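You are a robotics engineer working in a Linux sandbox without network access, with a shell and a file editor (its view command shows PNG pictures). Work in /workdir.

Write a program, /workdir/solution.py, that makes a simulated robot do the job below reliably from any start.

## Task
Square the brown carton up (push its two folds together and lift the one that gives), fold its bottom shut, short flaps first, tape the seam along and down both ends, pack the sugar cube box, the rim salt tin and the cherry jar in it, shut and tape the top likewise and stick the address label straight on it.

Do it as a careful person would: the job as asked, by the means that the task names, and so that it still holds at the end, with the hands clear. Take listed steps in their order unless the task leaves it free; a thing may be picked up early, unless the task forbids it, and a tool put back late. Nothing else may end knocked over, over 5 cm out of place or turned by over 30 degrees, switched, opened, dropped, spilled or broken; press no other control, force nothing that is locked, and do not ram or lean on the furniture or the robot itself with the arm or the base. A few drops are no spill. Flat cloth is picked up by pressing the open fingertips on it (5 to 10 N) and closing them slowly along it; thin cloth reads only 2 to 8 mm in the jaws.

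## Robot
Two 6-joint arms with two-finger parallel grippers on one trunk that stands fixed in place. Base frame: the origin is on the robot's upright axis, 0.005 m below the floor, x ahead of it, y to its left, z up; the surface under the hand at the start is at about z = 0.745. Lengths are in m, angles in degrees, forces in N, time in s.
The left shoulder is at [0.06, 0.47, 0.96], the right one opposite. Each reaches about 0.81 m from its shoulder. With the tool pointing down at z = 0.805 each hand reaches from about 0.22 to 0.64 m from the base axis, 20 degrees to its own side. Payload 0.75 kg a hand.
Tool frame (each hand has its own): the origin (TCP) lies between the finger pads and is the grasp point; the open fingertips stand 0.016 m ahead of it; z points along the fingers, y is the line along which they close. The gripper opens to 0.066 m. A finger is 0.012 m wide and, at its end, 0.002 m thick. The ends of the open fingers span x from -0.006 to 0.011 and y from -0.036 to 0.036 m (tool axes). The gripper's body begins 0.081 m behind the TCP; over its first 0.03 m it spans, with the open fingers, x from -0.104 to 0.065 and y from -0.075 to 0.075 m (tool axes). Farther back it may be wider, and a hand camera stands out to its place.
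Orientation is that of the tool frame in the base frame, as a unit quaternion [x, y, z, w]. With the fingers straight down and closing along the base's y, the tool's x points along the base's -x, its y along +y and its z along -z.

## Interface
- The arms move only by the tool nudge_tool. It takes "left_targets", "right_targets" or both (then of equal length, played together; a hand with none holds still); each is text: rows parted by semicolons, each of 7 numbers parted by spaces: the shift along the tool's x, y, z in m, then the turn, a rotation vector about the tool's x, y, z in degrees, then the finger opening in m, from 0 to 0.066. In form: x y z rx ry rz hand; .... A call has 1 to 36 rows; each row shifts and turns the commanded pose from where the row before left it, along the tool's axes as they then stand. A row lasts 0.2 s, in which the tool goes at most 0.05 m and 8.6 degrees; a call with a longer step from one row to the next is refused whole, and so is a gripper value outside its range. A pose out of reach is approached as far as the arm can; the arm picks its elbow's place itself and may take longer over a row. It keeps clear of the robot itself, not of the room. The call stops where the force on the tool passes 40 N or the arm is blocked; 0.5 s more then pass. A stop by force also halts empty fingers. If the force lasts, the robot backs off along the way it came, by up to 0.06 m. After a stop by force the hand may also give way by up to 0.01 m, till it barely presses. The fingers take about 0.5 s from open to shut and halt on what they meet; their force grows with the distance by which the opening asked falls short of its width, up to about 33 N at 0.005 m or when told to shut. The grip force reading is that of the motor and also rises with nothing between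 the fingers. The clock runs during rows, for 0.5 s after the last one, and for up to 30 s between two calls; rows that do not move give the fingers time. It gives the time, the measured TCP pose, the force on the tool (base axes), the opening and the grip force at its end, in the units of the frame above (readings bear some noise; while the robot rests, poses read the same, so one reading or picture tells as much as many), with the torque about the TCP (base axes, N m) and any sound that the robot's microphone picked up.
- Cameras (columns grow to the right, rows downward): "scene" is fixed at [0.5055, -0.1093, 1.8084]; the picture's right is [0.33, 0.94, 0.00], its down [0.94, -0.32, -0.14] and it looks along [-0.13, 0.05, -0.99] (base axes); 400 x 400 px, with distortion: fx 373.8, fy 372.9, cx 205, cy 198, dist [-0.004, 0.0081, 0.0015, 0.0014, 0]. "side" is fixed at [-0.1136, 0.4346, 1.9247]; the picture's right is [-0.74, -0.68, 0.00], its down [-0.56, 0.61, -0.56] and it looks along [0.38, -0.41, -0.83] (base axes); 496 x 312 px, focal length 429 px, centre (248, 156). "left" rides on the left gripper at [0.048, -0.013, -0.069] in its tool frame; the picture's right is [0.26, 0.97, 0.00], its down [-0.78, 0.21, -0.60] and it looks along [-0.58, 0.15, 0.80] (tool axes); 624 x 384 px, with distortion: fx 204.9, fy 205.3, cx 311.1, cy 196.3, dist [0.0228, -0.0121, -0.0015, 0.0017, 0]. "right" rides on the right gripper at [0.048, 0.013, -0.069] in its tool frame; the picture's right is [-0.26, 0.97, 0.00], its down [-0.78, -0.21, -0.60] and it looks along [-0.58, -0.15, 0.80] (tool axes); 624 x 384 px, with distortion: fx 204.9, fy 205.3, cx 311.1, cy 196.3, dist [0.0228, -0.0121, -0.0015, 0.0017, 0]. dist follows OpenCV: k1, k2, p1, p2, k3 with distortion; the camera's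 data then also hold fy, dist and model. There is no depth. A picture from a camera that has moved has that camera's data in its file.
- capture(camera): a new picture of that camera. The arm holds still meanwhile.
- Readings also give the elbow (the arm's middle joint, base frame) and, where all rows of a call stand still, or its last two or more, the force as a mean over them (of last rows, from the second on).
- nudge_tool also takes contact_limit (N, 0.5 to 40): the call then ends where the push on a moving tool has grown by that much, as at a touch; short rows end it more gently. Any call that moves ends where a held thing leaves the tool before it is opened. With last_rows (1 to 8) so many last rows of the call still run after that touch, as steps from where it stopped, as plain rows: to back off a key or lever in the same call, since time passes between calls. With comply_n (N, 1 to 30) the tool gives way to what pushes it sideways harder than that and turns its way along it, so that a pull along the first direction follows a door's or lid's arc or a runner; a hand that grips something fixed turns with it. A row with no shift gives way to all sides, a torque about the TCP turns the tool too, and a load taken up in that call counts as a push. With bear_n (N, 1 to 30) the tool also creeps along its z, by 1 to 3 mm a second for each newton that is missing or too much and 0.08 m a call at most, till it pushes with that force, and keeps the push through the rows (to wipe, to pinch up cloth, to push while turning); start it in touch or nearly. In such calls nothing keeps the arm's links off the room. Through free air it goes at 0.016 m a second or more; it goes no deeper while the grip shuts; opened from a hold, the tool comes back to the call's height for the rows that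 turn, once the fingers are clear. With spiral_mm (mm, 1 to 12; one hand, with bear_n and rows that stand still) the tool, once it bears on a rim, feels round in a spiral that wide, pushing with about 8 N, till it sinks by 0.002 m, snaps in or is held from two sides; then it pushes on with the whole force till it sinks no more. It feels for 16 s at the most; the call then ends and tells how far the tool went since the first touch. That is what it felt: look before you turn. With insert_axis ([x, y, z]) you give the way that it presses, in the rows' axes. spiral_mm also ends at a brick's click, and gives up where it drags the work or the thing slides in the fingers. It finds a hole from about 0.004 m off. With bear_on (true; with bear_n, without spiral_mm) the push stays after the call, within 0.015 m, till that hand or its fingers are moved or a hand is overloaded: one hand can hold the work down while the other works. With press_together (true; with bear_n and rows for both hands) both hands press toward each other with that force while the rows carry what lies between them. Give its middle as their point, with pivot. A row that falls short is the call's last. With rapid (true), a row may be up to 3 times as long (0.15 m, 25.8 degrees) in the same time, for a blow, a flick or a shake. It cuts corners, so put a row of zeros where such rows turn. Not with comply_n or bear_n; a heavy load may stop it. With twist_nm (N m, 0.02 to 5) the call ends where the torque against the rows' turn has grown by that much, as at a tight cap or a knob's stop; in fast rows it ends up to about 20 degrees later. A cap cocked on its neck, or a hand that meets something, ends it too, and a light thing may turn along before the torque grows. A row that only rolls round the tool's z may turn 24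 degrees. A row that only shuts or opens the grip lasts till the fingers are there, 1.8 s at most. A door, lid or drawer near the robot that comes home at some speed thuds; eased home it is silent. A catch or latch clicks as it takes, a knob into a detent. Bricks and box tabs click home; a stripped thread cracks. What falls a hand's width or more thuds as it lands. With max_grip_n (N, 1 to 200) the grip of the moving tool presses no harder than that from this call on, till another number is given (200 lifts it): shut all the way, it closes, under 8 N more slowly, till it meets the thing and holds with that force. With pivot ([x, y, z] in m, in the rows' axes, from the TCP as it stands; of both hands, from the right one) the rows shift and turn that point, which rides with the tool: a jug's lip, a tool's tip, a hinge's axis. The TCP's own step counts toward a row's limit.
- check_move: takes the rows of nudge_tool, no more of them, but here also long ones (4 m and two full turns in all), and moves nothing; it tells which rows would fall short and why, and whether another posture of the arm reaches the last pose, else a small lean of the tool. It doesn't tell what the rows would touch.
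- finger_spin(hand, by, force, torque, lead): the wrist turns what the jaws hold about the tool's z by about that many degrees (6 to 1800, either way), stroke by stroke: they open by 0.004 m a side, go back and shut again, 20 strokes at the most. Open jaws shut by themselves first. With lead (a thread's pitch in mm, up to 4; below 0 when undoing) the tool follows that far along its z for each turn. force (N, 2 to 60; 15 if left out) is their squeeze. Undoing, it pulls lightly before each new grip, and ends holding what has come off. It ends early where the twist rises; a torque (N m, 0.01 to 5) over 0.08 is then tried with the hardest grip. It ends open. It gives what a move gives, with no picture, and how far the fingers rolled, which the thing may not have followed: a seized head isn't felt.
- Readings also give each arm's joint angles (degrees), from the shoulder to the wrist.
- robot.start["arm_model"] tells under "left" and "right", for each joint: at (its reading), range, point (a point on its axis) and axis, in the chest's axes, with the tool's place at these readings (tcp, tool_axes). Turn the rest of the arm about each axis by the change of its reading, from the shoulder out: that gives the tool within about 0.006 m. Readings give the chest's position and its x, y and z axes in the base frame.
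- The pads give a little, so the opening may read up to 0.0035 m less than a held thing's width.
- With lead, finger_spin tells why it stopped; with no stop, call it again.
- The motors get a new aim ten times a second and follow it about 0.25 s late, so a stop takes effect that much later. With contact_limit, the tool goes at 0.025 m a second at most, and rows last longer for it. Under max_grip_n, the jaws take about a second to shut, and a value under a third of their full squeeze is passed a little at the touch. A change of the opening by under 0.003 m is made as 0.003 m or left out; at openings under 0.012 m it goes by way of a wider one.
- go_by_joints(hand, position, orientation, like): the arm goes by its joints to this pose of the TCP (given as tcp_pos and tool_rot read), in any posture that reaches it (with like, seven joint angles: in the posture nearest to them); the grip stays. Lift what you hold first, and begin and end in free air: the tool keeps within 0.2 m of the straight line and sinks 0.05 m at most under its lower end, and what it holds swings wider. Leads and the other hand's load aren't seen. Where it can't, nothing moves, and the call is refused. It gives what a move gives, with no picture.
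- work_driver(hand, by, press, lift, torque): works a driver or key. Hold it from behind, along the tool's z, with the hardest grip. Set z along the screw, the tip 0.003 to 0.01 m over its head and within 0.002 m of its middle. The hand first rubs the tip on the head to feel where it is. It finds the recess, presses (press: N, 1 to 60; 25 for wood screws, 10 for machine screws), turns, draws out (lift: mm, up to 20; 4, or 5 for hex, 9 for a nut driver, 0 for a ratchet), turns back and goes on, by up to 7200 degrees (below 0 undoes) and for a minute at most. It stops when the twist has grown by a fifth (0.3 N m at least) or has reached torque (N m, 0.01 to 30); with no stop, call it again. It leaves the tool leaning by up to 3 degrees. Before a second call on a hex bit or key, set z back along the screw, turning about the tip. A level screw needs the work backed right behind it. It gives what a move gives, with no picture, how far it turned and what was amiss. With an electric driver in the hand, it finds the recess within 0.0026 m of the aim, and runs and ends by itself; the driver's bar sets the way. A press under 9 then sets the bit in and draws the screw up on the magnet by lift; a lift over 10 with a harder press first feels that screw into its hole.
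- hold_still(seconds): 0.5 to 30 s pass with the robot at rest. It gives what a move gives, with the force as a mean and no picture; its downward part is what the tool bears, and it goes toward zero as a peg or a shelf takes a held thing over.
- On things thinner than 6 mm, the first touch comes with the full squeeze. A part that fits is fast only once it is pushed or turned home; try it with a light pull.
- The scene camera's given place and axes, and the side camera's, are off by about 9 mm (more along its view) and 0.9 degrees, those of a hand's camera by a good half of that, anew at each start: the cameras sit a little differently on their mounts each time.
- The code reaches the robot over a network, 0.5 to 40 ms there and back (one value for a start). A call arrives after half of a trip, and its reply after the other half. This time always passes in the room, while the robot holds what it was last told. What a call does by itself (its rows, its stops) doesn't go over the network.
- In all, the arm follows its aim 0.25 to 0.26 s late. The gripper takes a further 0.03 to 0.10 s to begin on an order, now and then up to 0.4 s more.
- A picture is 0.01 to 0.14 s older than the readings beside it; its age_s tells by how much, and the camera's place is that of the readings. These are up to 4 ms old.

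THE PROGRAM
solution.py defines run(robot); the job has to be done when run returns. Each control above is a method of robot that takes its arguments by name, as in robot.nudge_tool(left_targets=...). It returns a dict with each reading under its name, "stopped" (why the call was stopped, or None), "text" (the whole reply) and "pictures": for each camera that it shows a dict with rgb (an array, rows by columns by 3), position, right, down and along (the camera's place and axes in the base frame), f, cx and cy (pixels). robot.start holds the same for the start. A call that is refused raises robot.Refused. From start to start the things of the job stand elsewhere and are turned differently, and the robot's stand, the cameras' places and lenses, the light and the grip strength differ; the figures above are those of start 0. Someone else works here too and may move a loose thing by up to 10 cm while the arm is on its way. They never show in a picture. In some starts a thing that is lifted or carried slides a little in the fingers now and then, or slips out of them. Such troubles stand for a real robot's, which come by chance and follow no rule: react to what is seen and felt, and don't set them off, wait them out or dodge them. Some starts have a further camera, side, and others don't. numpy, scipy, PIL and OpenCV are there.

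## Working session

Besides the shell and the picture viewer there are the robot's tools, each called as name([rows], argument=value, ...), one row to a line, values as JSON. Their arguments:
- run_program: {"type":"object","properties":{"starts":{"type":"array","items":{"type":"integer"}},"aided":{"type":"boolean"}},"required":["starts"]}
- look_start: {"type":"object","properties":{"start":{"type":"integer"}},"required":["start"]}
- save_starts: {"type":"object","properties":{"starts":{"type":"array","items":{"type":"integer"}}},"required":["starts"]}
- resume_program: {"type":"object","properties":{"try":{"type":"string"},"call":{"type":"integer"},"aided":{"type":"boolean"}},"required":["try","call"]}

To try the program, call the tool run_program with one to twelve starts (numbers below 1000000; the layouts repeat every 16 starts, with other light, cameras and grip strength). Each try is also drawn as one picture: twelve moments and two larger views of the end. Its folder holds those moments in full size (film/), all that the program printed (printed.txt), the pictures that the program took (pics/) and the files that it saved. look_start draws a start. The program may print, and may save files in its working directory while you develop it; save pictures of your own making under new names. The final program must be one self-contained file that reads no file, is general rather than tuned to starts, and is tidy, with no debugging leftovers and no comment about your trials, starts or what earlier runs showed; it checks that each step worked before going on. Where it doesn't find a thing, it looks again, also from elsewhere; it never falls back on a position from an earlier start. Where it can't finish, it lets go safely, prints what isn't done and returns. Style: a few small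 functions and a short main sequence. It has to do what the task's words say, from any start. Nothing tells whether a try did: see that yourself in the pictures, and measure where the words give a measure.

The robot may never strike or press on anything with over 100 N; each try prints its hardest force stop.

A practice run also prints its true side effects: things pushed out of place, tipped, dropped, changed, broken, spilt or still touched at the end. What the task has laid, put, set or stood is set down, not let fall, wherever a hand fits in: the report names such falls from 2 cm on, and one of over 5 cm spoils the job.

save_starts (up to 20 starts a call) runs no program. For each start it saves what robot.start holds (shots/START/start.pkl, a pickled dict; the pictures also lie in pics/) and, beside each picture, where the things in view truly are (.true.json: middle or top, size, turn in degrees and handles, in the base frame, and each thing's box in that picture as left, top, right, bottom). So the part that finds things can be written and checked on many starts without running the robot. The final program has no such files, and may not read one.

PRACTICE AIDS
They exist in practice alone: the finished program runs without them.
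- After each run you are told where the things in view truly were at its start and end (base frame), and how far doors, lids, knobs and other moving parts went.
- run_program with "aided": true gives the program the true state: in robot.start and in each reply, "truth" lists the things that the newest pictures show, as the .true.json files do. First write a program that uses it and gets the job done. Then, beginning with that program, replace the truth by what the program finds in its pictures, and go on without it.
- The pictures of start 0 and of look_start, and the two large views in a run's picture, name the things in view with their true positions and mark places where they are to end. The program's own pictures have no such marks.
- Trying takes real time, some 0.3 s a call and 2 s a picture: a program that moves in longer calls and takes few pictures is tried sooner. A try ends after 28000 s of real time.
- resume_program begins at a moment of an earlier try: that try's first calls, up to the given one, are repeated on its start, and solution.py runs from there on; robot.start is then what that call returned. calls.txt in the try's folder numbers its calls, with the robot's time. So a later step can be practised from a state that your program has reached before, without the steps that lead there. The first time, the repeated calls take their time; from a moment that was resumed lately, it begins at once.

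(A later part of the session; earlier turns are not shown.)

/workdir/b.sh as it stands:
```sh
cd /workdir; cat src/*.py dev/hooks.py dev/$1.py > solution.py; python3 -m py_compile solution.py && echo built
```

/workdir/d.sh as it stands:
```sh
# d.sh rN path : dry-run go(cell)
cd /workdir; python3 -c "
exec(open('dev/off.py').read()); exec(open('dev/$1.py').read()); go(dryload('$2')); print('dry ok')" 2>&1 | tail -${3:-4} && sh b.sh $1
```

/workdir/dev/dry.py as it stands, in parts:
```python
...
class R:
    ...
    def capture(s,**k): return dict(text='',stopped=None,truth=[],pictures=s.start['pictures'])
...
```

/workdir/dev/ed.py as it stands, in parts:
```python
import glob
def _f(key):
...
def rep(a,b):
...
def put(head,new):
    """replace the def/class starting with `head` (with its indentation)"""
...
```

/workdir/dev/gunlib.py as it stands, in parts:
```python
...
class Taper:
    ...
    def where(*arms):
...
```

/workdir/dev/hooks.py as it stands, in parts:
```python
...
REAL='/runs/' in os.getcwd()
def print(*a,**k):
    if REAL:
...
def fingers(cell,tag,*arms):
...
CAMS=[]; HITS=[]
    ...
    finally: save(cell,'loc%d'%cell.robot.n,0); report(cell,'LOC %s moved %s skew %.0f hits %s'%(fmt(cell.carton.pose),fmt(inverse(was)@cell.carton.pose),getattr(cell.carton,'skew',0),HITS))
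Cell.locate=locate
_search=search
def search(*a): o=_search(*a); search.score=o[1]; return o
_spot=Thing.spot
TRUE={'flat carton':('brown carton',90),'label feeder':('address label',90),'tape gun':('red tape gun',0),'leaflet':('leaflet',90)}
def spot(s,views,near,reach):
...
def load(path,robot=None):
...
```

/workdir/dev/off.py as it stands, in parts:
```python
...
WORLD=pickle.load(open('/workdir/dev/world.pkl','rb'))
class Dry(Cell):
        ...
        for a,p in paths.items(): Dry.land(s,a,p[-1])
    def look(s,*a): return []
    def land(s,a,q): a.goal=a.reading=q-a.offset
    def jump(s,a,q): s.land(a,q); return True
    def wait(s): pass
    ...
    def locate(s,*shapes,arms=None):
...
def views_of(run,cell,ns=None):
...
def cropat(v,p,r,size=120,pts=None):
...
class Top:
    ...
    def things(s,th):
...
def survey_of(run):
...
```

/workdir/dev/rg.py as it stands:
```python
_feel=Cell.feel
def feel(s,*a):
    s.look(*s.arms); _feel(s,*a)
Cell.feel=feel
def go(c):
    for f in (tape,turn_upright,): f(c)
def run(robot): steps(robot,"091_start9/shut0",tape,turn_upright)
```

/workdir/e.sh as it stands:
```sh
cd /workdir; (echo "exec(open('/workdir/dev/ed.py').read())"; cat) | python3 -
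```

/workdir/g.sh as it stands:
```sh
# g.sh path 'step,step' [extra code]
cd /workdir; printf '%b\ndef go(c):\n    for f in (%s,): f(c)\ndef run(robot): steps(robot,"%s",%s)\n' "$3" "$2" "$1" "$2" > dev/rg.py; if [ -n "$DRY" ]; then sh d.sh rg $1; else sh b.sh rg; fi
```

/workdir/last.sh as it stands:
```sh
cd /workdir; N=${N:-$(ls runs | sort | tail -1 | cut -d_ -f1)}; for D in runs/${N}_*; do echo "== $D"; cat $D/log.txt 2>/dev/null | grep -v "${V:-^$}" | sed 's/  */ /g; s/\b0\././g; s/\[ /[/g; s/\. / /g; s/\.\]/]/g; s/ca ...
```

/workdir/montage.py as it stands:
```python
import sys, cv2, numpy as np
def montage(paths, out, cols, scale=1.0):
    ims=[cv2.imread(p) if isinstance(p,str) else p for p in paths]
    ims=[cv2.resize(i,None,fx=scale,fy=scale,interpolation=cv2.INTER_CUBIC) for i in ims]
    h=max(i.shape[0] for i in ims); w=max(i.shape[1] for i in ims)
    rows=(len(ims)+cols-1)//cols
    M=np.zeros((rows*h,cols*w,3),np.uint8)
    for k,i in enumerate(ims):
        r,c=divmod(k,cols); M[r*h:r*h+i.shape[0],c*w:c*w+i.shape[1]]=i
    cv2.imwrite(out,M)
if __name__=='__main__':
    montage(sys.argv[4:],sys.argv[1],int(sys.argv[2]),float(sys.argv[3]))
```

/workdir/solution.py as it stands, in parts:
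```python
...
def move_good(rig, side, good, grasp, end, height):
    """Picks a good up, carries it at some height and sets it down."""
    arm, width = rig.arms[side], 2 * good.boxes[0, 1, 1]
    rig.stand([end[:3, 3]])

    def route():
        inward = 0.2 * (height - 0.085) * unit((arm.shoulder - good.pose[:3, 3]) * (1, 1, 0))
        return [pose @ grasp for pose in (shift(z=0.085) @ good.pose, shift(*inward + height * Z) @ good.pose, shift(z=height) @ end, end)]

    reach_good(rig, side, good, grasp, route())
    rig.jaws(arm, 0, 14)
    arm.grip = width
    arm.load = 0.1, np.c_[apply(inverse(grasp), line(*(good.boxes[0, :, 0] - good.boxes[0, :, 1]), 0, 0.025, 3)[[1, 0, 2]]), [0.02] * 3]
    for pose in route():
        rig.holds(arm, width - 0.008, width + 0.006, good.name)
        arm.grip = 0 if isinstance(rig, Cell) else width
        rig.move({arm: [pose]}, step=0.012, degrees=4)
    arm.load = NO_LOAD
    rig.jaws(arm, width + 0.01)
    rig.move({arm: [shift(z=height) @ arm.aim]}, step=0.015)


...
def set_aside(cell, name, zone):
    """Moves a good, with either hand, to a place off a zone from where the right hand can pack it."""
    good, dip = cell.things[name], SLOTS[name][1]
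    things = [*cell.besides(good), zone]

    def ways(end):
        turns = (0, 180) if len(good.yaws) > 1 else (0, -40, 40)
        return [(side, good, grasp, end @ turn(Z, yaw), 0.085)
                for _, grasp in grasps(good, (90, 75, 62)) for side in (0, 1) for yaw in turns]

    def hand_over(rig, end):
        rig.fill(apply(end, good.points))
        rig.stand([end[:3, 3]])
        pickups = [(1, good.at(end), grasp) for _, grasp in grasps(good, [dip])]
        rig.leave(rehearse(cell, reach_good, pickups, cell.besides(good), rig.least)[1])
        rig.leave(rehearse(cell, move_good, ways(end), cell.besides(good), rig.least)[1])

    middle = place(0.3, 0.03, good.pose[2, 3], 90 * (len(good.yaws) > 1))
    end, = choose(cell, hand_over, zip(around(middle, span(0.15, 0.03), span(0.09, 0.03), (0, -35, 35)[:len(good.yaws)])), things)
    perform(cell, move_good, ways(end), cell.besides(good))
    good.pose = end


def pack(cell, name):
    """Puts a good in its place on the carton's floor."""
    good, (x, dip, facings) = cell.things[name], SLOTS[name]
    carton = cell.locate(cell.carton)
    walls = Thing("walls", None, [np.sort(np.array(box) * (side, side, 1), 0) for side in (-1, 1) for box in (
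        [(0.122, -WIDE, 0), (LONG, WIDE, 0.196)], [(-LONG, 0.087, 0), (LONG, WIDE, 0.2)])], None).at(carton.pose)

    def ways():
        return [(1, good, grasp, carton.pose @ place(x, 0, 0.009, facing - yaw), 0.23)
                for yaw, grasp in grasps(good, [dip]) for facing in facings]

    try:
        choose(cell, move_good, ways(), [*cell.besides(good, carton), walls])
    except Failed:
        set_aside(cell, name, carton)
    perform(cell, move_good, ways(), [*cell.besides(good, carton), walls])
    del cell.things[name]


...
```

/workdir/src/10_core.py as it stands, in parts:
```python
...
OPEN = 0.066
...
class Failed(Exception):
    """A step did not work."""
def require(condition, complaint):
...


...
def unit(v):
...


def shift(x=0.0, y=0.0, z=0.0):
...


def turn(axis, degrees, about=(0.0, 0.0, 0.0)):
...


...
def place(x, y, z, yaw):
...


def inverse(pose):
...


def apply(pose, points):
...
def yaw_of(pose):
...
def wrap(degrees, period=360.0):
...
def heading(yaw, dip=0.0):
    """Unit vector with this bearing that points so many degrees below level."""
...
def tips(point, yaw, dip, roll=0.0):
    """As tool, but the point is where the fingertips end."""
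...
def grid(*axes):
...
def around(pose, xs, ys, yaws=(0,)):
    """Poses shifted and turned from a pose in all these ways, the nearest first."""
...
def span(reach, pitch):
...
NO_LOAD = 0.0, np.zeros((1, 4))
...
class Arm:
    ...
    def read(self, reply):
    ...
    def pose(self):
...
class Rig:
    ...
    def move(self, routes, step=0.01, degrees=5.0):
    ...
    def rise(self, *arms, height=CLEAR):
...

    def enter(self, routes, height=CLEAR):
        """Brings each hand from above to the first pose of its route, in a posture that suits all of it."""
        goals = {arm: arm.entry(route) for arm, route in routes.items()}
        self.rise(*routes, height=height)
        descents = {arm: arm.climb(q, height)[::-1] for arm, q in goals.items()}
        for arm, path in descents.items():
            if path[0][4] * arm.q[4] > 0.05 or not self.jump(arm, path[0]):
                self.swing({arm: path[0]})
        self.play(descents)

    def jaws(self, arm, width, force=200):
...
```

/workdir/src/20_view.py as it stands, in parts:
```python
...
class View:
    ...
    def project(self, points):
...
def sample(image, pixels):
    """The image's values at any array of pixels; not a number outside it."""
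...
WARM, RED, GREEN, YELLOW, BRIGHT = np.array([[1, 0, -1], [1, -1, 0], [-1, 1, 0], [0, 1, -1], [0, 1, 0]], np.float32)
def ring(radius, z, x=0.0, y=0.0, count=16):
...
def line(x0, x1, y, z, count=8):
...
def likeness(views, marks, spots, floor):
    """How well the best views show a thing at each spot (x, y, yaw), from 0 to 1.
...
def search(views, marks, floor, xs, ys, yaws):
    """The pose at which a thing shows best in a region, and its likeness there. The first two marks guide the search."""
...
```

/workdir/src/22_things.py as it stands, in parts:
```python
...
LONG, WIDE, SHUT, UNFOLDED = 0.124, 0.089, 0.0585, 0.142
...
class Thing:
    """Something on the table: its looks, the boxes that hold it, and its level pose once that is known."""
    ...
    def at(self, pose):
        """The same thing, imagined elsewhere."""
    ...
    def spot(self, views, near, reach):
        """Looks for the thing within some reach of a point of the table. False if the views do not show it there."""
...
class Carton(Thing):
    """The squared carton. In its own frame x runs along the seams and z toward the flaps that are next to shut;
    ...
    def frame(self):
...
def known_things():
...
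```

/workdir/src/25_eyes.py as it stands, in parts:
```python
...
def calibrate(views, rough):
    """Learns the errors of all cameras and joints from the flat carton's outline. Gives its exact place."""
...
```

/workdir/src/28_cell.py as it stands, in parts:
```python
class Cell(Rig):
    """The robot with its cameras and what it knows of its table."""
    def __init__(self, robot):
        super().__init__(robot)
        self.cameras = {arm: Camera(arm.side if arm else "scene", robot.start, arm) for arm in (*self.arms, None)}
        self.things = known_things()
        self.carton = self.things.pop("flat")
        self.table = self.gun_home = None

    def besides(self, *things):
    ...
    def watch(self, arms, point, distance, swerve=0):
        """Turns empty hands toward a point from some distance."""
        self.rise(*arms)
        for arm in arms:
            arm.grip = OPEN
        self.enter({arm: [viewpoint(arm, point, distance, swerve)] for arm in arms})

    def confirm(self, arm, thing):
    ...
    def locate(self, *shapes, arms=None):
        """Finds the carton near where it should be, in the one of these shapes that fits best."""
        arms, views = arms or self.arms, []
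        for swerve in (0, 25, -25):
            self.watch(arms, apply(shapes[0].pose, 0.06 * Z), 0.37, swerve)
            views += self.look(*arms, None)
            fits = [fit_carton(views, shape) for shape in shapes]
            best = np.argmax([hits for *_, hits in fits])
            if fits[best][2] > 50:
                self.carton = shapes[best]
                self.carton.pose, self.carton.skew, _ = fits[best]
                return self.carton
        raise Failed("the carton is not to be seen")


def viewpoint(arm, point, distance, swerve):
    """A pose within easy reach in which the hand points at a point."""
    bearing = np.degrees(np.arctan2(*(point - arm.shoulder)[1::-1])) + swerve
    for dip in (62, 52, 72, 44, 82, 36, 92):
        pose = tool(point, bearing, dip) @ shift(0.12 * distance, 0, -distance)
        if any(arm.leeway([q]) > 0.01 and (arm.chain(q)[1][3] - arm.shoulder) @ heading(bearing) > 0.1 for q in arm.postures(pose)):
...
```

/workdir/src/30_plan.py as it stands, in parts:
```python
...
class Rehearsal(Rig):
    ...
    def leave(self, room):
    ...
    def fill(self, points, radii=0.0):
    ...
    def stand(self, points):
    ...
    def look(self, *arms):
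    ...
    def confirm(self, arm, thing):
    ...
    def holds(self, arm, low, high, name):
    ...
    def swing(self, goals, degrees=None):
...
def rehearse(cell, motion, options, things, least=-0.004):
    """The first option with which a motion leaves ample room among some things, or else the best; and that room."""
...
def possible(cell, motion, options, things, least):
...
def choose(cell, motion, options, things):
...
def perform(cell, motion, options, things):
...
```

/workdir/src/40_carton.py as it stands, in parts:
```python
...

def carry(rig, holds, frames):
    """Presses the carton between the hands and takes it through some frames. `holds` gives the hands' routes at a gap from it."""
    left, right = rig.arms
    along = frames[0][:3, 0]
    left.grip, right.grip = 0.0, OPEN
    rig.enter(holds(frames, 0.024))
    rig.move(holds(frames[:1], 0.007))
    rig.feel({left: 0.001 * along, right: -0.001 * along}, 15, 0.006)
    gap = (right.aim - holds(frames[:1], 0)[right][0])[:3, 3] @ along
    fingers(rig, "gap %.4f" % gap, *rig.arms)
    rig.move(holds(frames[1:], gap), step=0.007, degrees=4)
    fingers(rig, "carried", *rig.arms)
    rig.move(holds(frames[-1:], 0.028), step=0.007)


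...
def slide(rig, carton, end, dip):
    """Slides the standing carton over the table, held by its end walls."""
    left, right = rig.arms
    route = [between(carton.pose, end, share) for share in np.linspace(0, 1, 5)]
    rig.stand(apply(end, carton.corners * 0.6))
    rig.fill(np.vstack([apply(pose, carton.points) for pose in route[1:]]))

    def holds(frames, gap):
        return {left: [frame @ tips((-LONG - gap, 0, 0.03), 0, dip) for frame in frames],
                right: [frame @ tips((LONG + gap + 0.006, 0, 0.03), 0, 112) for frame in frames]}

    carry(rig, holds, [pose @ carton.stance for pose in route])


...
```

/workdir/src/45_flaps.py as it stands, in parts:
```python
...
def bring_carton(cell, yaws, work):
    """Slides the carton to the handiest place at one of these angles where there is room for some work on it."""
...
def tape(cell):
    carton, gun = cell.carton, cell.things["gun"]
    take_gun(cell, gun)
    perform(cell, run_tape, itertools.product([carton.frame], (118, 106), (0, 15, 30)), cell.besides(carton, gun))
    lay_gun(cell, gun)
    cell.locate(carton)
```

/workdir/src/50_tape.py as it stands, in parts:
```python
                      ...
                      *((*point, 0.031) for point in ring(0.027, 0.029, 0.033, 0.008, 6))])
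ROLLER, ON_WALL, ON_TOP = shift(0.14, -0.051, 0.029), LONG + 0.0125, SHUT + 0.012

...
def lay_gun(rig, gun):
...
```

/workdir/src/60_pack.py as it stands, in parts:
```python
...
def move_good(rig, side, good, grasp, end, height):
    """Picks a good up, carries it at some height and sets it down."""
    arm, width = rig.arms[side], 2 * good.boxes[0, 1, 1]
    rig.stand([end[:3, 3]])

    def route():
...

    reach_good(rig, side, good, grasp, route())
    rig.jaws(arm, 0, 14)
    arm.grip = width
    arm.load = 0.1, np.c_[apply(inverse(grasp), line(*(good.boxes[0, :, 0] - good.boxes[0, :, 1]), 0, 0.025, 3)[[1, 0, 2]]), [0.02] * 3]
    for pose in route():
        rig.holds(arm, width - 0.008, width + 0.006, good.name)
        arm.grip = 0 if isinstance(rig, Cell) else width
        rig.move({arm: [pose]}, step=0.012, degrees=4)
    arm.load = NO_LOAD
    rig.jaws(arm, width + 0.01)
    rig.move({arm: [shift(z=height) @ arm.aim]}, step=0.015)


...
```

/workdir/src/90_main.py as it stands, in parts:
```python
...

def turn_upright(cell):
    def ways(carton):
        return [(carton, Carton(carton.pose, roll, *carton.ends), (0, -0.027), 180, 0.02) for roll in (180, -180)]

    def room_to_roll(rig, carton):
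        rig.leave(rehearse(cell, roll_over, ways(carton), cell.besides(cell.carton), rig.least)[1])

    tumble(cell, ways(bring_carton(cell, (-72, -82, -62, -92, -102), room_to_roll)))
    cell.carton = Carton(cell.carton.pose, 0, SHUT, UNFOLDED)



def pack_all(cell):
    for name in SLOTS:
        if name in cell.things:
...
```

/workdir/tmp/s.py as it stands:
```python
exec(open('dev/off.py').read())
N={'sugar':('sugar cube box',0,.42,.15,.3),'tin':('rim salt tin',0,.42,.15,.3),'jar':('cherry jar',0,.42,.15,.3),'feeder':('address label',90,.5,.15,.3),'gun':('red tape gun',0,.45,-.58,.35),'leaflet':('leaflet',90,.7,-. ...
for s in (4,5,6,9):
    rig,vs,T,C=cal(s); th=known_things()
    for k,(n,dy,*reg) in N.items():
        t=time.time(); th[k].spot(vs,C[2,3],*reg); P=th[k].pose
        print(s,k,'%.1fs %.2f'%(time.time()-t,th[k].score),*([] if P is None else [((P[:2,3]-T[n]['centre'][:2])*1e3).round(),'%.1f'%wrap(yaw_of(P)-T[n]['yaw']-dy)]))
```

View /workdir/tmp/v.png

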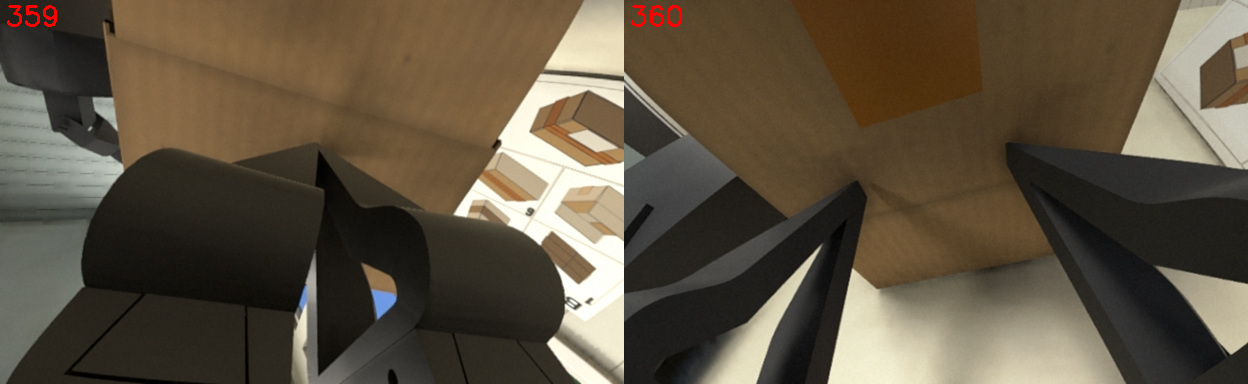

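```bash
cd /workdir && sh e.sh <<'E'
rep("def carry(rig, holds, frames):","def carry(rig, holds, frames, spread):")
rep('''    left.grip, right.grip = 0.0, OPEN
    rig.enter(holds(frames, 0.024))''','''    left.grip, right.grip = 0.0, spread
    rig.enter(holds(frames, 0.024))''')
rep("right: -0.001 * along}, 15, 0.006)","right: -0.001 * along}, 18, 0.0075)")
rep("    carry(rig, holds, frames)\n","    carry(rig, holds, frames, 0.022 if SHUT in carton.ends else OPEN)\n")
rep("[pose @ carton.stance for pose in route])","[pose @ carton.stance for pose in route], OPEN)")
rep("(0, -0.027), 180, 0.02) for roll","(0.006 * np.sign(roll), -0.036), 180, 0.02) for roll")
rep('''                self.carton = shapes[best]
''','''                self.carton, self.views = shapes[best], views
''')
rep("self.table = self.gun_home = None","self.table = self.gun_home = self.views = None")
rep('''        raise Failed("the carton is not to be seen")

''','''        raise Failed("the carton is not to be seen")

    def shows(self, marks):
        """Whether the carton had these marks on it when it was last located."""
        (x, y, z), steps = self.carton.frame[:3, 3], span(0.008, 0.004)
        return search(self.views, marks, z, x + steps, y + steps, [yaw_of(self.carton.pose)])[1] > 0.4

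''')
rep('''ROLLER, ON_WALL''','''TAPED = [(line(-0.11, 0.11, 0, SHUT), line(-0.11, 0.11, y, SHUT), WARM, 0.25) for y in (-0.05, 0.05)]
ROLLER, ON_WALL''')
rep('''    lay_gun(cell, gun)
    cell.locate(carton)
''','''    lay_gun(cell, gun)
    cell.locate(carton)
    require(cell.shows(TAPED), "the tape is not on the seam")
''')
put("def turn_upright(",'''
def turn_upright(cell):
    def ways(carton):
        return [(carton, Carton(carton.pose, 180 * side, *carton.ends), (0.006 * side, -0.036), 180, 0.02) for side in (1, -1)]

    def room_to_roll(rig, carton):
        rig.leave(rehearse(cell, roll_over, ways(carton), cell.besides(cell.carton), rig.least)[1])

    carton = bring_carton(cell, (-72, -82, -62, -92, -102), room_to_roll)
    perform(cell, roll_over, ways(carton), cell.besides(carton))
    cell.locate(carton)
    require(not cell.shows(TAPED), "the carton did not roll over")
    cell.carton = Carton(carton.pose, 0, SHUT, UNFOLDED)
''')
rep('''    def enter(self, routes''','''    def park(self, arm):
        """Takes a hand out of the other's way."""
        self.rise(arm)
        self.swing({arm: arm.q * (0, 1, 1, 1, 1, 1)})

    def enter(self, routes''')
rep('''    arm.grip = OPEN
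    rig.enter({arm: [good.pose @ grasp @ shift(z=-0.1)''','''    arm.grip = OPEN
    rig.park(rig.arms[1 - side])
    rig.enter({arm: [good.pose @ grasp @ shift(z=-0.1)''')
rep('''    rig.jaws(arm, 0, 14)
    arm.grip = width
''','''    rig.jaws(arm, width - 0.014, 14)
''')
rep('''        arm.grip = 0 if isinstance(rig, Cell) else width
        rig.move({arm: [pose]}, step=0.012, degrees=4)
''','''        rig.move({arm: [pose]}, step=0.012, degrees=4)
    rig.holds(arm, width - 0.008, width + 0.006, good.name)
''')
rep("    def look(s,*a): return []\n","    def look(s,*a): return []\n    def shows(s,m): return 'turn_upright' not in [x.name for x in traceback.extract_stack()]\n")
rep("Cell.locate=locate\n","Cell.locate=locate\n_shows=Cell.shows\ndef shows(s,m): o=_shows(s,m); print('  shows %.2f'%search.score); return o\nCell.shows=shows\n")
E
cat > tmp/x.txt <<'E'
def flip(cell):
    global bring_carton
    b=bring_carton; bring_carton=lambda c,*a:c.carton; turn_upright(cell); bring_carton=b
E
DRY=1 sh g.sh 094_start9/loc352 'flip,pack_all' "$(cat tmp/x.txt)"
```

```text
roll_over 0s [(0.358 -0.233 -74) (0.358 -0.233 -74) [0.006 -0.036] 180 0.02] ; move_good 0s [1 box(0.352 0.037 -36) (0.004 -0.000 -0) (0.358 -0.234 -74) 0.23] joint=11 walls/r15=11 feeder/r15=12; move_good 0s [1 box(0.352 0.037 -36) (0.004 -0.000 -0) (0.358 -0.234 -74) 0.23] joint=11 walls/r15=11 feeder/r15=12; NO move_good [1 tin(0.333 0.248 0) (0.007 0.000 180) (0.335 -0.155 -74) 0.23] the right arm does not reach=-1000
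hand_over 0s [(0.300 0.030 0)] ; move_good 0s [0 tin(0.333 0.248 0) (-0.000 -0.000 -120) (0.300 0.030 0) 0.085] ; move_good 0s [1 tin(0.300 0.030 0) (0.006 -0.003 150) (0.335 -0.155 -44) 0.23] walls/r15=11; NO move_good [1 jar(0.350 0.161 0) (0.007 0.000 180) (0.380 -0.312 106) 0.23] the right arm does not reach=-1000
hand_over 0s [(0.300 0.030 0)] ; move_good 0s [0 jar(0.350 0.161 0) (-0.000 0.000 180) (0.300 0.030 0) 0.085] ; move_good 0s [1 jar(0.300 0.030 0) (0.006 -0.003 150) (0.380 -0.312 136) 0.23] walls/r15=11; dry ok
built
```

```bash
cd /workdir && cat >> dev/hooks.py <<'E'
def good_true(cell,tag,good,pose):
    if not(REAL and isinstance(cell,Cell)): return
    r=cell.robot
    for cam in ['side']*('side' in CAMS)+['right','left','scene']:
        r.capture(camera=cam); t=r.T.get(good.name)
        if t and t['n']==r.n: return print('#%d'%r.n,tag,good.name[-3:],((apply(inverse(pose),t['centre'])-good.boxes[0].mean(0))*1e3).round(),'yaw %.0f'%wrap(t['yaw']-yaw_of(pose)),'w',*['%.1f'%(a.width*1e3) for a in cell.arms],*r.H)
        if not r.T: return
    print(tag,'unseen')
E
sh e.sh <<'E'
rep('''    arm.load = NO_LOAD
    rig.jaws(arm, width + 0.01)
''','''    good_true(rig, "down", good, end)
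    arm.load = NO_LOAD
    rig.jaws(arm, width + 0.01)
''')
rep('''    rig.move({arm: [shift(z=height) @ arm.aim]}, step=0.015)
''','''    rig.move({arm: [shift(z=height) @ arm.aim]}, step=0.015)
    good_true(rig, "left", good, end)
''')
E
sh g.sh 094_start9/loc352 'flip,pack_all' "$(cat tmp/x.txt)"
```

```text
built
```

resume_program(try="094_start9", call=352, aided=true)

```text
start 9: the program crashed; ended at 668 s after 29 calls; force stops 0; side effects: none; picture: runs/095_start9/film.png
truly, at the start (base frame, m): brown carton middle [0.25, -0.17, 0.741], turned -92.0 degrees; sugar cube box middle [0.351, 0.035, 0.756], turned -36.0 degrees; brown carton inside top [0.201, -0.169, 0.828], turned -92.0 degrees; rim salt tin middle [0.323, 0.247, 0.756], turned 69.0 degrees; cherry jar middle [0.349, 0.159, 0.769], turned 45.0 degrees; address label middle [0.489, 0.055, 0.814], turned -91.0 degrees; label feeder middle [0.515, 0.055, 0.777], turned -91.0 degrees; brown carton left top flap middle [0.346, -0.138, 0.748], turned to 0.0 degrees (shut 90.0, open 0.0); brown carton left wall middle [0.251, -0.135, 0.748], turned to 2.0 degrees (shut 90.0, open 0.0); brown carton front top flap middle [0.349, -0.173, 0.741], turned to 0.0 degrees (shut 90.0, open 0.0); brown carton left bottom flap middle [0.156, -0.133, 0.748], turned to 0.0 degrees (shut 90.0, open 0.0); brown carton back top flap middle [0.344, -0.343, 0.751], turned to 0.0 degrees (shut 90.0, open 0.0); brown carton back wall middle [0.245, -0.34, 0.751], turned to 178.0 degrees (shut 90.0, open 0.0); brown carton front bottom flap middle [0.151, -0.168, 0.741], turned to 0.0 degrees (shut 90.0, open 0.0); brown carton back bottom flap middle [0.147, -0.337, 0.751], turned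 to 0.0 degrees (shut 90.0, open 0.0)
truly, at the end (base frame, m): brown carton middle [0.441, -0.212, 0.796], turned -73.0 degrees; sugar cube box middle [0.351, 0.035, 0.756], turned -36.0 degrees; rim salt tin middle [0.323, 0.247, 0.756], turned 69.0 degrees; cherry jar middle [0.349, 0.159, 0.769], turned 45.0 degrees; address label middle [0.489, 0.055, 0.814], turned -91.0 degrees; brown carton left top flap middle [0.321, -0.119, 0.891], turned to -0.0 degrees (shut 90.0, open 0.0); brown carton back top flap middle [0.274, -0.259, 0.895], turned to 0.8 degrees (shut 90.0, open 0.0); brown carton right top flap middle [0.394, -0.352, 0.891], turned to 0.0 degrees (shut 90.0, open 0.0); brown carton front top flap middle [0.441, -0.212, 0.895], turned to 0.3 degrees (shut 90.0, open 0.0); brown carton left wall middle [0.321, -0.119, 0.796], turned to 91.6 degrees (shut 90.0, open 0.0); brown carton back wall middle [0.274, -0.259, 0.796], turned to 88.4 degrees (shut 90.0, open 0.0); brown carton right wall middle [0.393, -0.352, 0.796], turned to 91.6 degrees (shut 90.0, open 0.0); brown carton left bottom flap middle [0.333, -0.161, 0.745], turned to 89.9 degrees (shut 90.0, open 0.0); brown carton back bottom flap middle [0.315, -0.246, 0.741], turned to 90.1 degrees (shut 90.0, open 0.0); brown carton right bottom flap middle [0.382, -0.31, 0.745], turned to 89.9 degrees (shut 90.0, open 0.0); label feeder middle [0.515, 0.055, 0.777], turned -91.0 degrees
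truly, parts that move: brown carton left top flap turns from 90 (shut) to 0 (open) degrees: 0 at the start, 0 to 0 on the way, -0 at the end; brown carton left wall turns from 90 (shut) to 0 (open) degrees: 2 at the start, 2 to 91.7 on the way, 91.6 at the end; brown carton front top flap turns from 90 (shut) to 0 (open) degrees: 0 at the start, 0 to 2.8 on the way, 0.3 at the end; brown carton left bottom flap turns from 90 (shut) to 0 (open) degrees: 0 at the start, 0 to 90 on the way, 89.9 at the end; brown carton back top flap turns from 90 (shut) to 0 (open) degrees: 0 at the start, -0.4 to 1.3 on the way, 0.8 at the end; brown carton back wall turns from 90 (shut) to 0 (open) degrees: 178 at the start, 88.3 to 178 on the way, 88.4 at the end; brown carton front bottom flap turns from 90 (shut) to 0 (open) degrees: 0 at the start, 0 to 90.3 on the way, 90.1 at the end; brown carton back bottom flap turns from 90 (shut) to 0 (open) degrees: 0 at the start, 0 to 90.3 on the way, 90.1 at the end
Traceback (most recent call last):
  File "solution.py", line 1698, in run
    def run(robot): steps(robot,"094_start9/loc352",flip,pack_all)
                    ~~~~~^^^^^^^^^^^^^^^^^^^^^^^^^^^^^^^^^^^^^^^^^
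  File "solution.py", line 1666, in steps
    for f in todo: f(cell); save(cell,'%s%d'%(f.__name__.strip('<>'),cell.robot.n))
                   ~^^^^^^
  File "solution.py", line 1695, in flip
    b=bring_carton; bring_carton=lambda c,*a:c.carton; turn_upright(cell); bring_carton=b
                                                       ~~~~~~~~~~~~^^^^^^
  File "solution.py", line 1523, in turn_upright
    cell.locate(carton)
    ~~~~~~~~~~~^^^^^^^^
  File "solution.py", line 1626, in locate
    finally: save(cell,'loc%d'%cell.robot.n,0); report(cell,'LOC %s moved %s skew %.0f hits %s'%(fmt(cell.carton.pose),fmt(inverse(was)@cell.carton.pose),getattr(cell.carton,'skew',0),HITS))
             ~~~~^^^^^^^^^^^^^^^^^^^^^^^^^^^^^
  File "solution.py", line 1651, in save
    if REAL: _P(open(name+'.pkl','wb')).dump((cell.robot.n,list(CAMS),cell))
             ~~~~~~~~~~~~~~~~~~~~~~~~~~~~~~~^^^^^^^^^^^^^^^^^^^^^^^^^^^^^^^^
_pickle.PicklingError: Can't pickle <class '<run_path>.View'>: import of module '<run_path>' failed
```

```bash
cd /workdir && sh last.sh
```

```text
== runs/095_start9
 plan roll_over 0s room 15 [(.358 -.233 -74) (.358 -.233 -74) [.006 -.036] 180 .02]
#367 gap -.0020 roll -0 th 92 l[-126 8 -37] f30 r[126 -6 -41 126 17 -41] f22 lag 8
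#370 carried roll 180 th 92 l[-126 4 -29] f21 r[125 -8 -34 125 14 -34] f14 lag 7
```

```bash
cd /workdir && sh e.sh <<'E'
rep("else 'robot' if isinstance(o,Spy) else None","else 'robot' if isinstance(o,(Spy,View)) else None")
E
sh g.sh 094_start9/loc352 'flip,pack_all' "$(cat tmp/x.txt)"
```

```text
built
```

resume_program(try="094_start9", call=352, aided=true)

```text
start 9: the program ran to its end; ended at 773 s after 92 calls; force stops 0; side effects: none; picture: runs/096_start9/film.png
truly, at the start (base frame, m): brown carton middle [0.25, -0.17, 0.741], turned -92.0 degrees; sugar cube box middle [0.351, 0.035, 0.756], turned -36.0 degrees; brown carton inside top [0.201, -0.169, 0.828], turned -92.0 degrees; rim salt tin middle [0.323, 0.247, 0.756], turned 69.0 degrees; cherry jar middle [0.349, 0.159, 0.769], turned 45.0 degrees; address label middle [0.489, 0.055, 0.814], turned -91.0 degrees; label feeder middle [0.515, 0.055, 0.777], turned -91.0 degrees; brown carton left top flap middle [0.346, -0.138, 0.748], turned to 0.0 degrees (shut 90.0, open 0.0); brown carton left wall middle [0.251, -0.135, 0.748], turned to 2.0 degrees (shut 90.0, open 0.0); brown carton front top flap middle [0.349, -0.173, 0.741], turned to 0.0 degrees (shut 90.0, open 0.0); brown carton left bottom flap middle [0.156, -0.133, 0.748], turned to 0.0 degrees (shut 90.0, open 0.0); brown carton back top flap middle [0.344, -0.343, 0.751], turned to 0.0 degrees (shut 90.0, open 0.0); brown carton back wall middle [0.245, -0.34, 0.751], turned to 178.0 degrees (shut 90.0, open 0.0); brown carton front bottom flap middle [0.151, -0.168, 0.741], turned to 0.0 degrees (shut 90.0, open 0.0); brown carton back bottom flap middle [0.147, -0.337, 0.751], turned to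 0.0 degrees (shut 90.0, open 0.0)
truly, at the end (base frame, m): brown carton middle [0.441, -0.212, 0.796], turned -73.0 degrees; sugar cube box middle [0.358, -0.239, 0.763], turned -75.0 degrees; rim salt tin middle [0.323, 0.247, 0.756], turned 69.0 degrees; cherry jar middle [0.349, 0.159, 0.769], turned 45.0 degrees; address label middle [0.489, 0.055, 0.814], turned -91.0 degrees; brown carton right top flap middle [0.394, -0.352, 0.891], turned to -0.0 degrees (shut 90.0, open 0.0); brown carton back top flap middle [0.275, -0.258, 0.895], turned to 0.8 degrees (shut 90.0, open 0.0); brown carton right wall middle [0.393, -0.352, 0.796], turned to 91.6 degrees (shut 90.0, open 0.0); brown carton front top flap middle [0.441, -0.212, 0.895], turned to 0.3 degrees (shut 90.0, open 0.0); brown carton back wall middle [0.274, -0.258, 0.796], turned to 88.4 degrees (shut 90.0, open 0.0); brown carton left top flap middle [0.322, -0.119, 0.891], turned to 0.0 degrees (shut 90.0, open 0.0)
truly, parts that move: brown carton left top flap turns from 90 (shut) to 0 (open) degrees: 0 at the start, 0 to 0 on the way, 0 at the end; brown carton left wall turns from 90 (shut) to 0 (open) degrees: 2 at the start, 2 to 91.7 on the way, 91.6 at the end; brown carton front top flap turns from 90 (shut) to 0 (open) degrees: 0 at the start, 0 to 0.6 on the way, 0.3 at the end; brown carton left bottom flap turns from 90 (shut) to 0 (open) degrees: 0 at the start, 0 to 89.9 on the way, 89.9 at the end; brown carton back top flap turns from 90 (shut) to 0 (open) degrees: 0 at the start, 0 to 0.8 on the way, 0.8 at the end; brown carton back wall turns from 90 (shut) to 0 (open) degrees: 178 at the start, 88.3 to 178 on the way, 88.4 at the end; brown carton front bottom flap turns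 from 90 (shut) to 0 (open) degrees: 0 at the start, 0 to 90.2 on the way, 90.1 at the end; brown carton back bottom flap turns from 90 (shut) to 0 (open) degrees: 0 at the start, 0 to 90.2 on the way, 90.1 at the end
```

```bash
cd /workdir && sh last.sh
```

```text
== runs/096_start9
 plan roll_over 0s room 15 [(.358 -.233 -74) (.358 -.233 -74) [.006 -.036] 180 .02]
#367 gap -.0020 roll -0 th 92 l[-126 10 -38] f29 r[126 -6 -42 127 17 -42] f22 lag 9
#370 carried roll 180 th 92 l[-126 4 -29] f22 r[125 -8 -33 125 14 -33] f12 lag 7
#380 LOC (.360 -.234 -74) moved (.002 .002 0) skew 2 hits [183] err [ -3 -84] yaw .7 roll -180 tilt .0 th 92 fl 89 89 ? 90 | 0 0 0 0
 shows .10
SAVED flip380 @ 380 t 668 real 73
#389 LOC (.360 -.234 -74) moved (-.001 -.000 -1) skew 2 hits [183] err [1 -2 -] yaw 1.2 roll -180 tilt .0 th 92 fl 89 89 ? 90 | 0 0 0 0
 plan move_good 0s room 12 [1 box(.352 .037 -36) (.004 -.000 -0) (.360 -.235 -74) .23]
 plan move_good 0s room 12 [1 box(.352 .037 -36) (.004 -.000 -0) (.360 -.235 -74) .23]
 spot box .80 (.352 .035 -35) [1 -] 1
#403 down box [3 -3 2] yaw -1 w 65.9 48.8
#406 left box [3 -3 -1] yaw -1 w 65.9 59.9
SAVED packed_sugar @ 406 t 717 real 137
#415 LOC (.361 -.234 -74) moved (.000 .001 1) skew 2 hits [182] err [1 -3 -] yaw .7 roll -180 tilt .0 th 92 fl 89 89 ? 90 | 0 0 0 0
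 plan hand_over 0s room 15 [(.300 .030 0)]
 plan move_good 0s room 15 [0 tin(.333 .248 0) (-.000 -.000 -120) (.300 .030 0) .085]
 spot tin .16 NO
 spot tin .39 (.324 .249 0) [1 2] 
FAILED the rim salt tin has been moved ['pack_all', 'pack', 'set_aside', 'perform', 'move_good', 'reach_good', 'confirm']
#443 err [ -3 -1] yaw .7 roll 180 tilt -.1 th 92 fl ? ? ? ? | 0 0 0 0
SAVED fail @ 443 t 773 real 195
```

```bash
cd /workdir && ls -d runs/05[5-8]*; cat > tmp/h.py <<'E'
exec(open('dev/off.py').read())
c=load('096_start9/fail'); vs=[v for v in views_of('096_start9',c) if v.n>=416]; z=c.carton.pose[2,3]; P=place(.323,.247,z,0)
ims=[cropat(v,P[:3,3]+.017*Z,.045,240) for v in vs]+[cropat(v,P[:3,3]+.017*Z,.045,240,apply(P,np.r_[ring(.027,.034),ring(.027,0)])) for v in vs]
montage(ims,'tmp/v.png',len(vs),1); print(z,[(v.n,v.camera.name) for v in vs])
for v in vs: print([ '%.2f'%likeness([v],[m],np.array([[.323,.247,0]]),z)[0] for m in c.things['tin'].marks])
E
python3 tmp/h.py; grep -o '"name": "rim salt tin[^}]*' shots/9/pics/*scene.true.json | head -2; python3 -c "
import json,glob
for t in json.load(open(glob.glob('/workdir/shots/9/pics/*scene.true.json')[0])):
    if 'carton' not in t['name']: print(t)"
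```

```text
runs/055_start4
runs/056_start4
runs/056_start5
runs/056_start6
runs/056_start9
runs/057_start0
runs/057_start11
runs/057_start9
runs/058_start4
runs/058_start9
0.7383198757223797 [(422, 'left'), (428, 'left'), (434, 'left'), (440, 'left'), (442, 'scene')]
['0.00', '0.00', '0.34']
['0.27', '0.26', '0.51']
['0.27', '0.24', '0.74']
['0.28', '0.26', '0.78']
['0.28', '0.27', '0.29']
"name": "rim salt tin", "centre": [0.323, 0.247, 0.756], "size": [0.054, 0.054, 0.034], "yaw": 69.0, "tilt": 0, "foot_top_z": [0.739, 0.773], "box": [238, 281, 269, 314]Traceback (most recent call last):
  File "<string>", line 4, in <module>
    if 'carton' not in t['name']: print(t)
                       ~^^^^^^^^
TypeError: string indices must be integers, not 'str'
```

View /workdir/tmp/v.png

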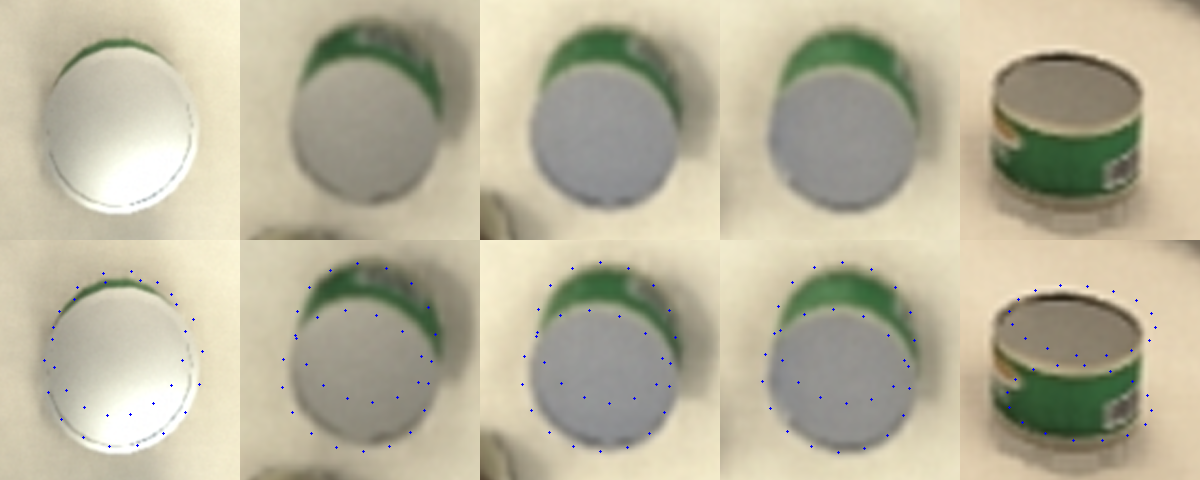

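```bash
cd /workdir && sh e.sh <<'E'
rep('''    (None: any), and by how much."""
    cos, sin = np.cos(np.radians(spots[:, 2:])), np.sin(np.radians(spots[:, 2:]))
''','''    (None: any), and by how much. The marks of a round thing turn to face each view."""
''')
rep('''        alive = np.arange(len(spots))
''','''        facing = np.arctan2(view.pose[1, 3] - spots[:, 1:2], view.pose[0, 3] - spots[:, :1])
        yaws = np.where(np.isnan(spots[:, 2:]), facing, np.radians(spots[:, 2:]))
        alive, cos, sin = np.arange(len(spots)), np.cos(yaws), np.sin(yaws)
''')
rep("return place(x, y, floor, yaw), scores.max()","return place(x, y, floor, np.nan_to_num(yaw)), scores.max()")
rep("[0, 1, 0]], np.float32)\n","[0, 1, 0]], np.float32)\nROUND = [np.nan]\n")
rep("pitch, yaws=(0,)):\n        self.name","pitch, yaws=ROUND):\n        self.name")
rep('''def line(x0''','''def arc(radius, z, degrees):
    return np.array([radius * heading(yaw) + z * Z for yaw in np.linspace(-degrees, degrees, 9)])


def line(x0''')
rep('''[(ring(0.027, 0.017), ring(0.045, 0), GREEN, 0.25), (ring(0.027, 0.017), ring(0.008, 0.034), GREEN, 0.25),
                      (ring(0.024, 0.034), ring(0.03, 0.034), None, 0.25)],''','''[(arc(0.027, 0.017, 50), arc(0.045, 0, 80), GREEN, 0.25), (arc(0.027, 0.017, 50), arc(0.005, 0.034, 50), GREEN, 0.25),
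                      (arc(0.0265, 0.026, 65), arc(0.023, 0.034, 70), GREEN, 0.2), (arc(0.026, 0.009, 65), arc(0.03, 0.001, 75), GREEN, 0.2),
                      (ring(0.024, 0.034), ring(0.029, 0.034), None, 0.2)],''')
E
cat > tmp/h.py <<'E'
exec(open('dev/off.py').read())
import json
c=load('096_start9/fail'); vs=[v for v in views_of('096_start9',c) if v.n>=416]; z=c.carton.pose[2,3]; t=c.things['tin']
for v in vs: t.spot([v],(.333,.248,z),.03)
for run in ('056_start4','056_start5','056_start6','056_start9','058_start4','058_start9','057_start0','057_start11'):
    try: c,vs=survey_of(run)
    except Exception as e: print(run,e); continue
    flat=c.carton; _spot(flat,vs,(0.38,-0.16,0.74),0.24); flat.pose=calibrate(vs,flat.pose); k=int(run.split('start')[1]); print(run,end=' ')
    for n in('tin','jar','sugar'):
        t=c.things[n]; _spot(t,vs,(.45,.18,flat.pose[2,3]),.32); print(n,'%.2f'%search.score,((t.pose-WORLD[k][n])[:2,3]*1e3).round(),end=' ')
    _spot(c.things['tin'],vs,(.45,-.45,flat.pose[2,3]),.3); print('false %.2f'%search.score)
E
python3 tmp/h.py
```

```text
  spot tin 0.07 NO
  spot tin 0.22 NO
  spot tin 0.11 NO
  spot tin 0.00 NO
  spot tin 0.63 (0.327 0.259 0)
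056_start4 tin 0.79 [ 1. -3.] jar 0.77 [-1. -3.] sugar 0.84 [ 3. -3.] false 0.47
056_start5 tin 0.85 [1. 1.] jar 0.80 [-1.  2.] sugar 0.90 [1. 2.] false 0.37
056_start6 tin 0.60 [-2. -1.] jar 0.82 [-2.  0.] sugar 0.86 [-1.  1.] false 0.46
056_start9 tin 0.72 [5. 1.] jar 0.80 [2. 2.] sugar 0.88 [2. 2.] false 0.40
058_start4 tin 0.79 [ 1. -4.] jar 0.76 [-2. -4.] sugar 0.85 [ 3. -4.] false 0.48
058_start9 tin 0.71 [4. 1.] jar 0.80 [2. 2.] sugar 0.88 [1. 2.] false 0.40
057_start0 not enough values to unpack (expected 5, got 4)
057_start11 not enough values to unpack (expected 5, got 4)
```

```bash
cd /workdir && cat > tmp/h2.py <<'E'
exec(open('dev/off.py').read())
c=load('096_start9/fail'); vs=[v for v in views_of('096_start9',c) if v.n>=416]; z=c.carton.pose[2,3]; P=place(.323,.247,z,0)
for v in vs: print(v.pose[:3,3]-P[:3,3],[ '%.2f'%likeness([v],[m],np.array([[.323,.247,np.nan]]),z)[0] for m in c.things['tin'].marks])
v=vs[3]; F=P@turn(Z,np.degrees(np.arctan2(*(v.pose-P)[1::-1,3])))
for m in c.things['tin'].marks[:4]: print((sample(v.tone,v.project(apply(F,np.r_[m[0],m[1]])))@GREEN).round(2))
E
python3 tmp/h2.py
```

```text
[ 0.001 -0.042  0.191] ['0.00', '0.00', '0.21', '0.08', '0.31']
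[-0.093  0.185  0.376] ['0.82', '0.80', '0.17', '0.69', '0.52']
[-0.161  0.125  0.376] ['0.81', '0.73', '0.38', '0.67', '0.72']
[-0.198  0.04   0.38 ] ['0.84', '0.79', '0.56', '0.73', '0.79']
[0.378 0.421 0.331] ['0.85', '0.84', '0.34', '0.56', '0.28']
[ 0.17  0.22  0.45  0.54  0.44  0.36  0.31  0.24  0.13 -0.05 -0.04 -0.04 -0.03 -0.03 -0.03 -0.03 -0.03 -0.04]
[ 0.17  0.22  0.45  0.54  0.44  0.36  0.31  0.24  0.13 -0.01 -0.01 -0.01 -0.01 -0.01 -0.01 -0.01 -0.   -0.  ]
[ 0.02  0.08  0.13  0.2   0.27  0.28  0.28  0.18  0.02 -0.01 -0.01 -0.01 -0.02 -0.02 -0.01 -0.    0.01 -0.  ]
[ 0.13  0.12  0.29  0.39  0.3   0.2   0.15  0.09  0.05 -0.01 -0.04 -0.04 -0.05 -0.05 -0.05 -0.04 -0.05 -0.05]
```

```bash
cd /workdir && cat >> tmp/h2.py <<'E'
print(c.things['tin'].yaws)
t=known_things()['tin']
for v in vs: t.spot([v],(.333,.248,z),.03)
E
python3 tmp/h2.py | tail -6
```

```text
[0]
  spot tin 0.30 (0.324 0.249 0)
  spot tin 0.70 (0.324 0.250 0)
  spot tin 0.70 (0.323 0.249 0)
  spot tin 0.76 (0.323 0.248 0)
  spot tin 0.79 (0.333 0.249 0)
```

```bash
cd /workdir && sh e.sh <<'E'
rep("t.marks,t.boxes=fresh[t.name].marks,fresh[t.name].boxes","t.marks,t.boxes,t.yaws=fresh[t.name].marks,fresh[t.name].boxes,fresh[t.name].yaws")
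E
cat > src/60_pack.py <<'E'


# ---------------------------------------------------------------- the goods

SLOTS = {"sugar": (0.001, 76, (0, 180)), "tin": (-0.081, 115, (0,)), "jar": (0.082, 115, (180,))}


def grasp_of(good, yaw, dip):
    return tips((0, 0, good.boxes[0, 1, 2] / 2 - 0.007), yaw, dip)


def bearings(good):
    """The directions from which a good fits between the fingers."""
    return (0, 180) if len(good.yaws) > 1 else range(0, 360, 30)


def reach_good(rig, side, good, yaw, dip, then=()):
    arm, grasp = rig.arms[side], grasp_of(good, yaw, dip)
    arm.grip = OPEN
    rig.park(rig.arms[1 - side])
    rig.enter({arm: [good.pose @ tips(0.12 * Z - 0.04 * heading(yaw), yaw, min(dip, 90)), good.pose @ grasp, *then]})
    rig.confirm(arm, good)
    rig.move({arm: [good.pose @ grasp @ shift(z=-0.055), good.pose @ grasp]})


def move_good(rig, side, good, yaw, dip, end, height):
    """Picks a good up, carries it at some height and sets it down."""
    arm, grasp, (length, width, _) = rig.arms[side], grasp_of(good, yaw, dip), 2 * good.boxes[0, 1]
    rig.stand([end[:3, 3]])

    def route():
        inward = 0.2 * (height - 0.085) * unit((arm.shoulder - good.pose[:3, 3]) * (1, 1, 0))
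        return [pose @ grasp for pose in (shift(z=0.085) @ good.pose, shift(*inward + height * Z) @ good.pose, shift(z=height) @ end, end)]

    reach_good(rig, side, good, yaw, dip, route())
    rig.jaws(arm, width - 0.014, 14)
    arm.load = 0.1, np.c_[apply(inverse(grasp), grid(np.array([0, -0.5, 0.5]) * (length - width), [0], [0.025])), [0.02] * 3]
    for pose in route():
        rig.holds(arm, width - 0.008, width + 0.006, good.name)
        rig.move({arm: [pose]}, step=0.012, degrees=4)
    good_true(rig, "down", good, end)
    arm.load = NO_LOAD
    rig.jaws(arm, width + 0.01)
    rig.move({arm: [shift(z=height) @ arm.aim]}, step=0.015)
    good_true(rig, "left", good, end)


def set_aside(cell, name, zone):
    """Moves a good, with either hand, to a place off a zone from where the right hand can pack it."""
    good, things = cell.things[name], cell.besides(cell.things[name])

    def ways(end):
        turns = (0, 180) if len(good.yaws) > 1 else (0, -40, 40)
        return [(side, good, yaw, dip, end @ turn(Z, by), 0.085)
                for dip, yaw, side, by in itertools.product((90, 75, 62), bearings(good), (0, 1), turns)]

    def hand_over(rig, end):
        rig.fill(apply(end, good.points))
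        rig.stand([end[:3, 3]])
        pickups = [(1, good.at(end), yaw, SLOTS[name][1]) for yaw in bearings(good)]
        rig.leave(rehearse(cell, reach_good, pickups, things, rig.least)[1])
        rig.leave(rehearse(cell, move_good, ways(end), things, rig.least)[1])

    middle = place(0.3, 0.03, good.pose[2, 3], 90 * (len(good.yaws) > 1))
    ends = around(middle, span(0.15, 0.03), span(0.09, 0.03), (0, -35, 35)[:len(good.yaws)])
    end, = choose(cell, hand_over, zip(ends), [*things, zone])
    perform(cell, move_good, ways(end), things)
    good.pose = end


def pack(cell, name):
    """Puts a good in its place on the carton's floor."""
    good, (x, dip, facings) = cell.things[name], SLOTS[name]
    carton = cell.locate(cell.carton)
    walls = Thing("walls", None, [np.sort(np.array(box) * (side, side, 1), 0) for side in (-1, 1) for box in (
        [(0.122, -WIDE, 0), (LONG, WIDE, 0.196)], [(-LONG, 0.087, 0), (LONG, WIDE, 0.2)])], None).at(carton.pose)
    things = [*cell.besides(good, carton), walls]
    ways = [(1, good, yaw, dip, carton.pose @ place(x, 0, 0.009, facing - yaw), 0.23) for yaw in bearings(good) for facing in facings]
    if not possible(cell, move_good, ways, things, 0.004):
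        set_aside(cell, name, carton)
    perform(cell, move_good, ways, things)
    del cell.things[name]
E
DRY=1 sh g.sh 096_start9/packed_sugar 'pack_all,seal,label'
```

```text
 possible move_good None;hand_over 0s [(0.300 0.030 0)] ; move_good 0s [0 tin(0.333 0.248 0) 60 90 (0.300 0.030 0) 0.085] ; move_good 0s [1 tin(0.300 0.030 0) 330 115 (0.337 -0.156 -44) 0.23] walls/r15=11;  possible move_good None;hand_over 0s [(0.300 0.030 0)] ; move_good 0s [0 jar(0.350 0.161 0) 0 90 (0.300 0.030 0) 0.085] ; move_good 0s [1 jar(0.300 0.030 0) 330 115 (0.382 -0.313 136) 0.23] walls/r15=11; crease_short_flaps 0s [(0.360 -0.234 -74) 30 -90] ; crease_short_flaps 0s [(0.360 -0.234 -74) 110 0] joint=7; work_on_the_carton 9s [(0.400 -0.180 -52)] base/r15=0 base/r35=9; slide 0s [(0.360 -0.234 -74) (0.400 -0.180 -52) 35] ; run_tape 0s [(0.400 -0.180 -52) 118 0] base/r15=0; stick_label 0s [feeder(0.491 0.057 -1) (0.400 -0.180 -52) 90] ; dry ok
built
```

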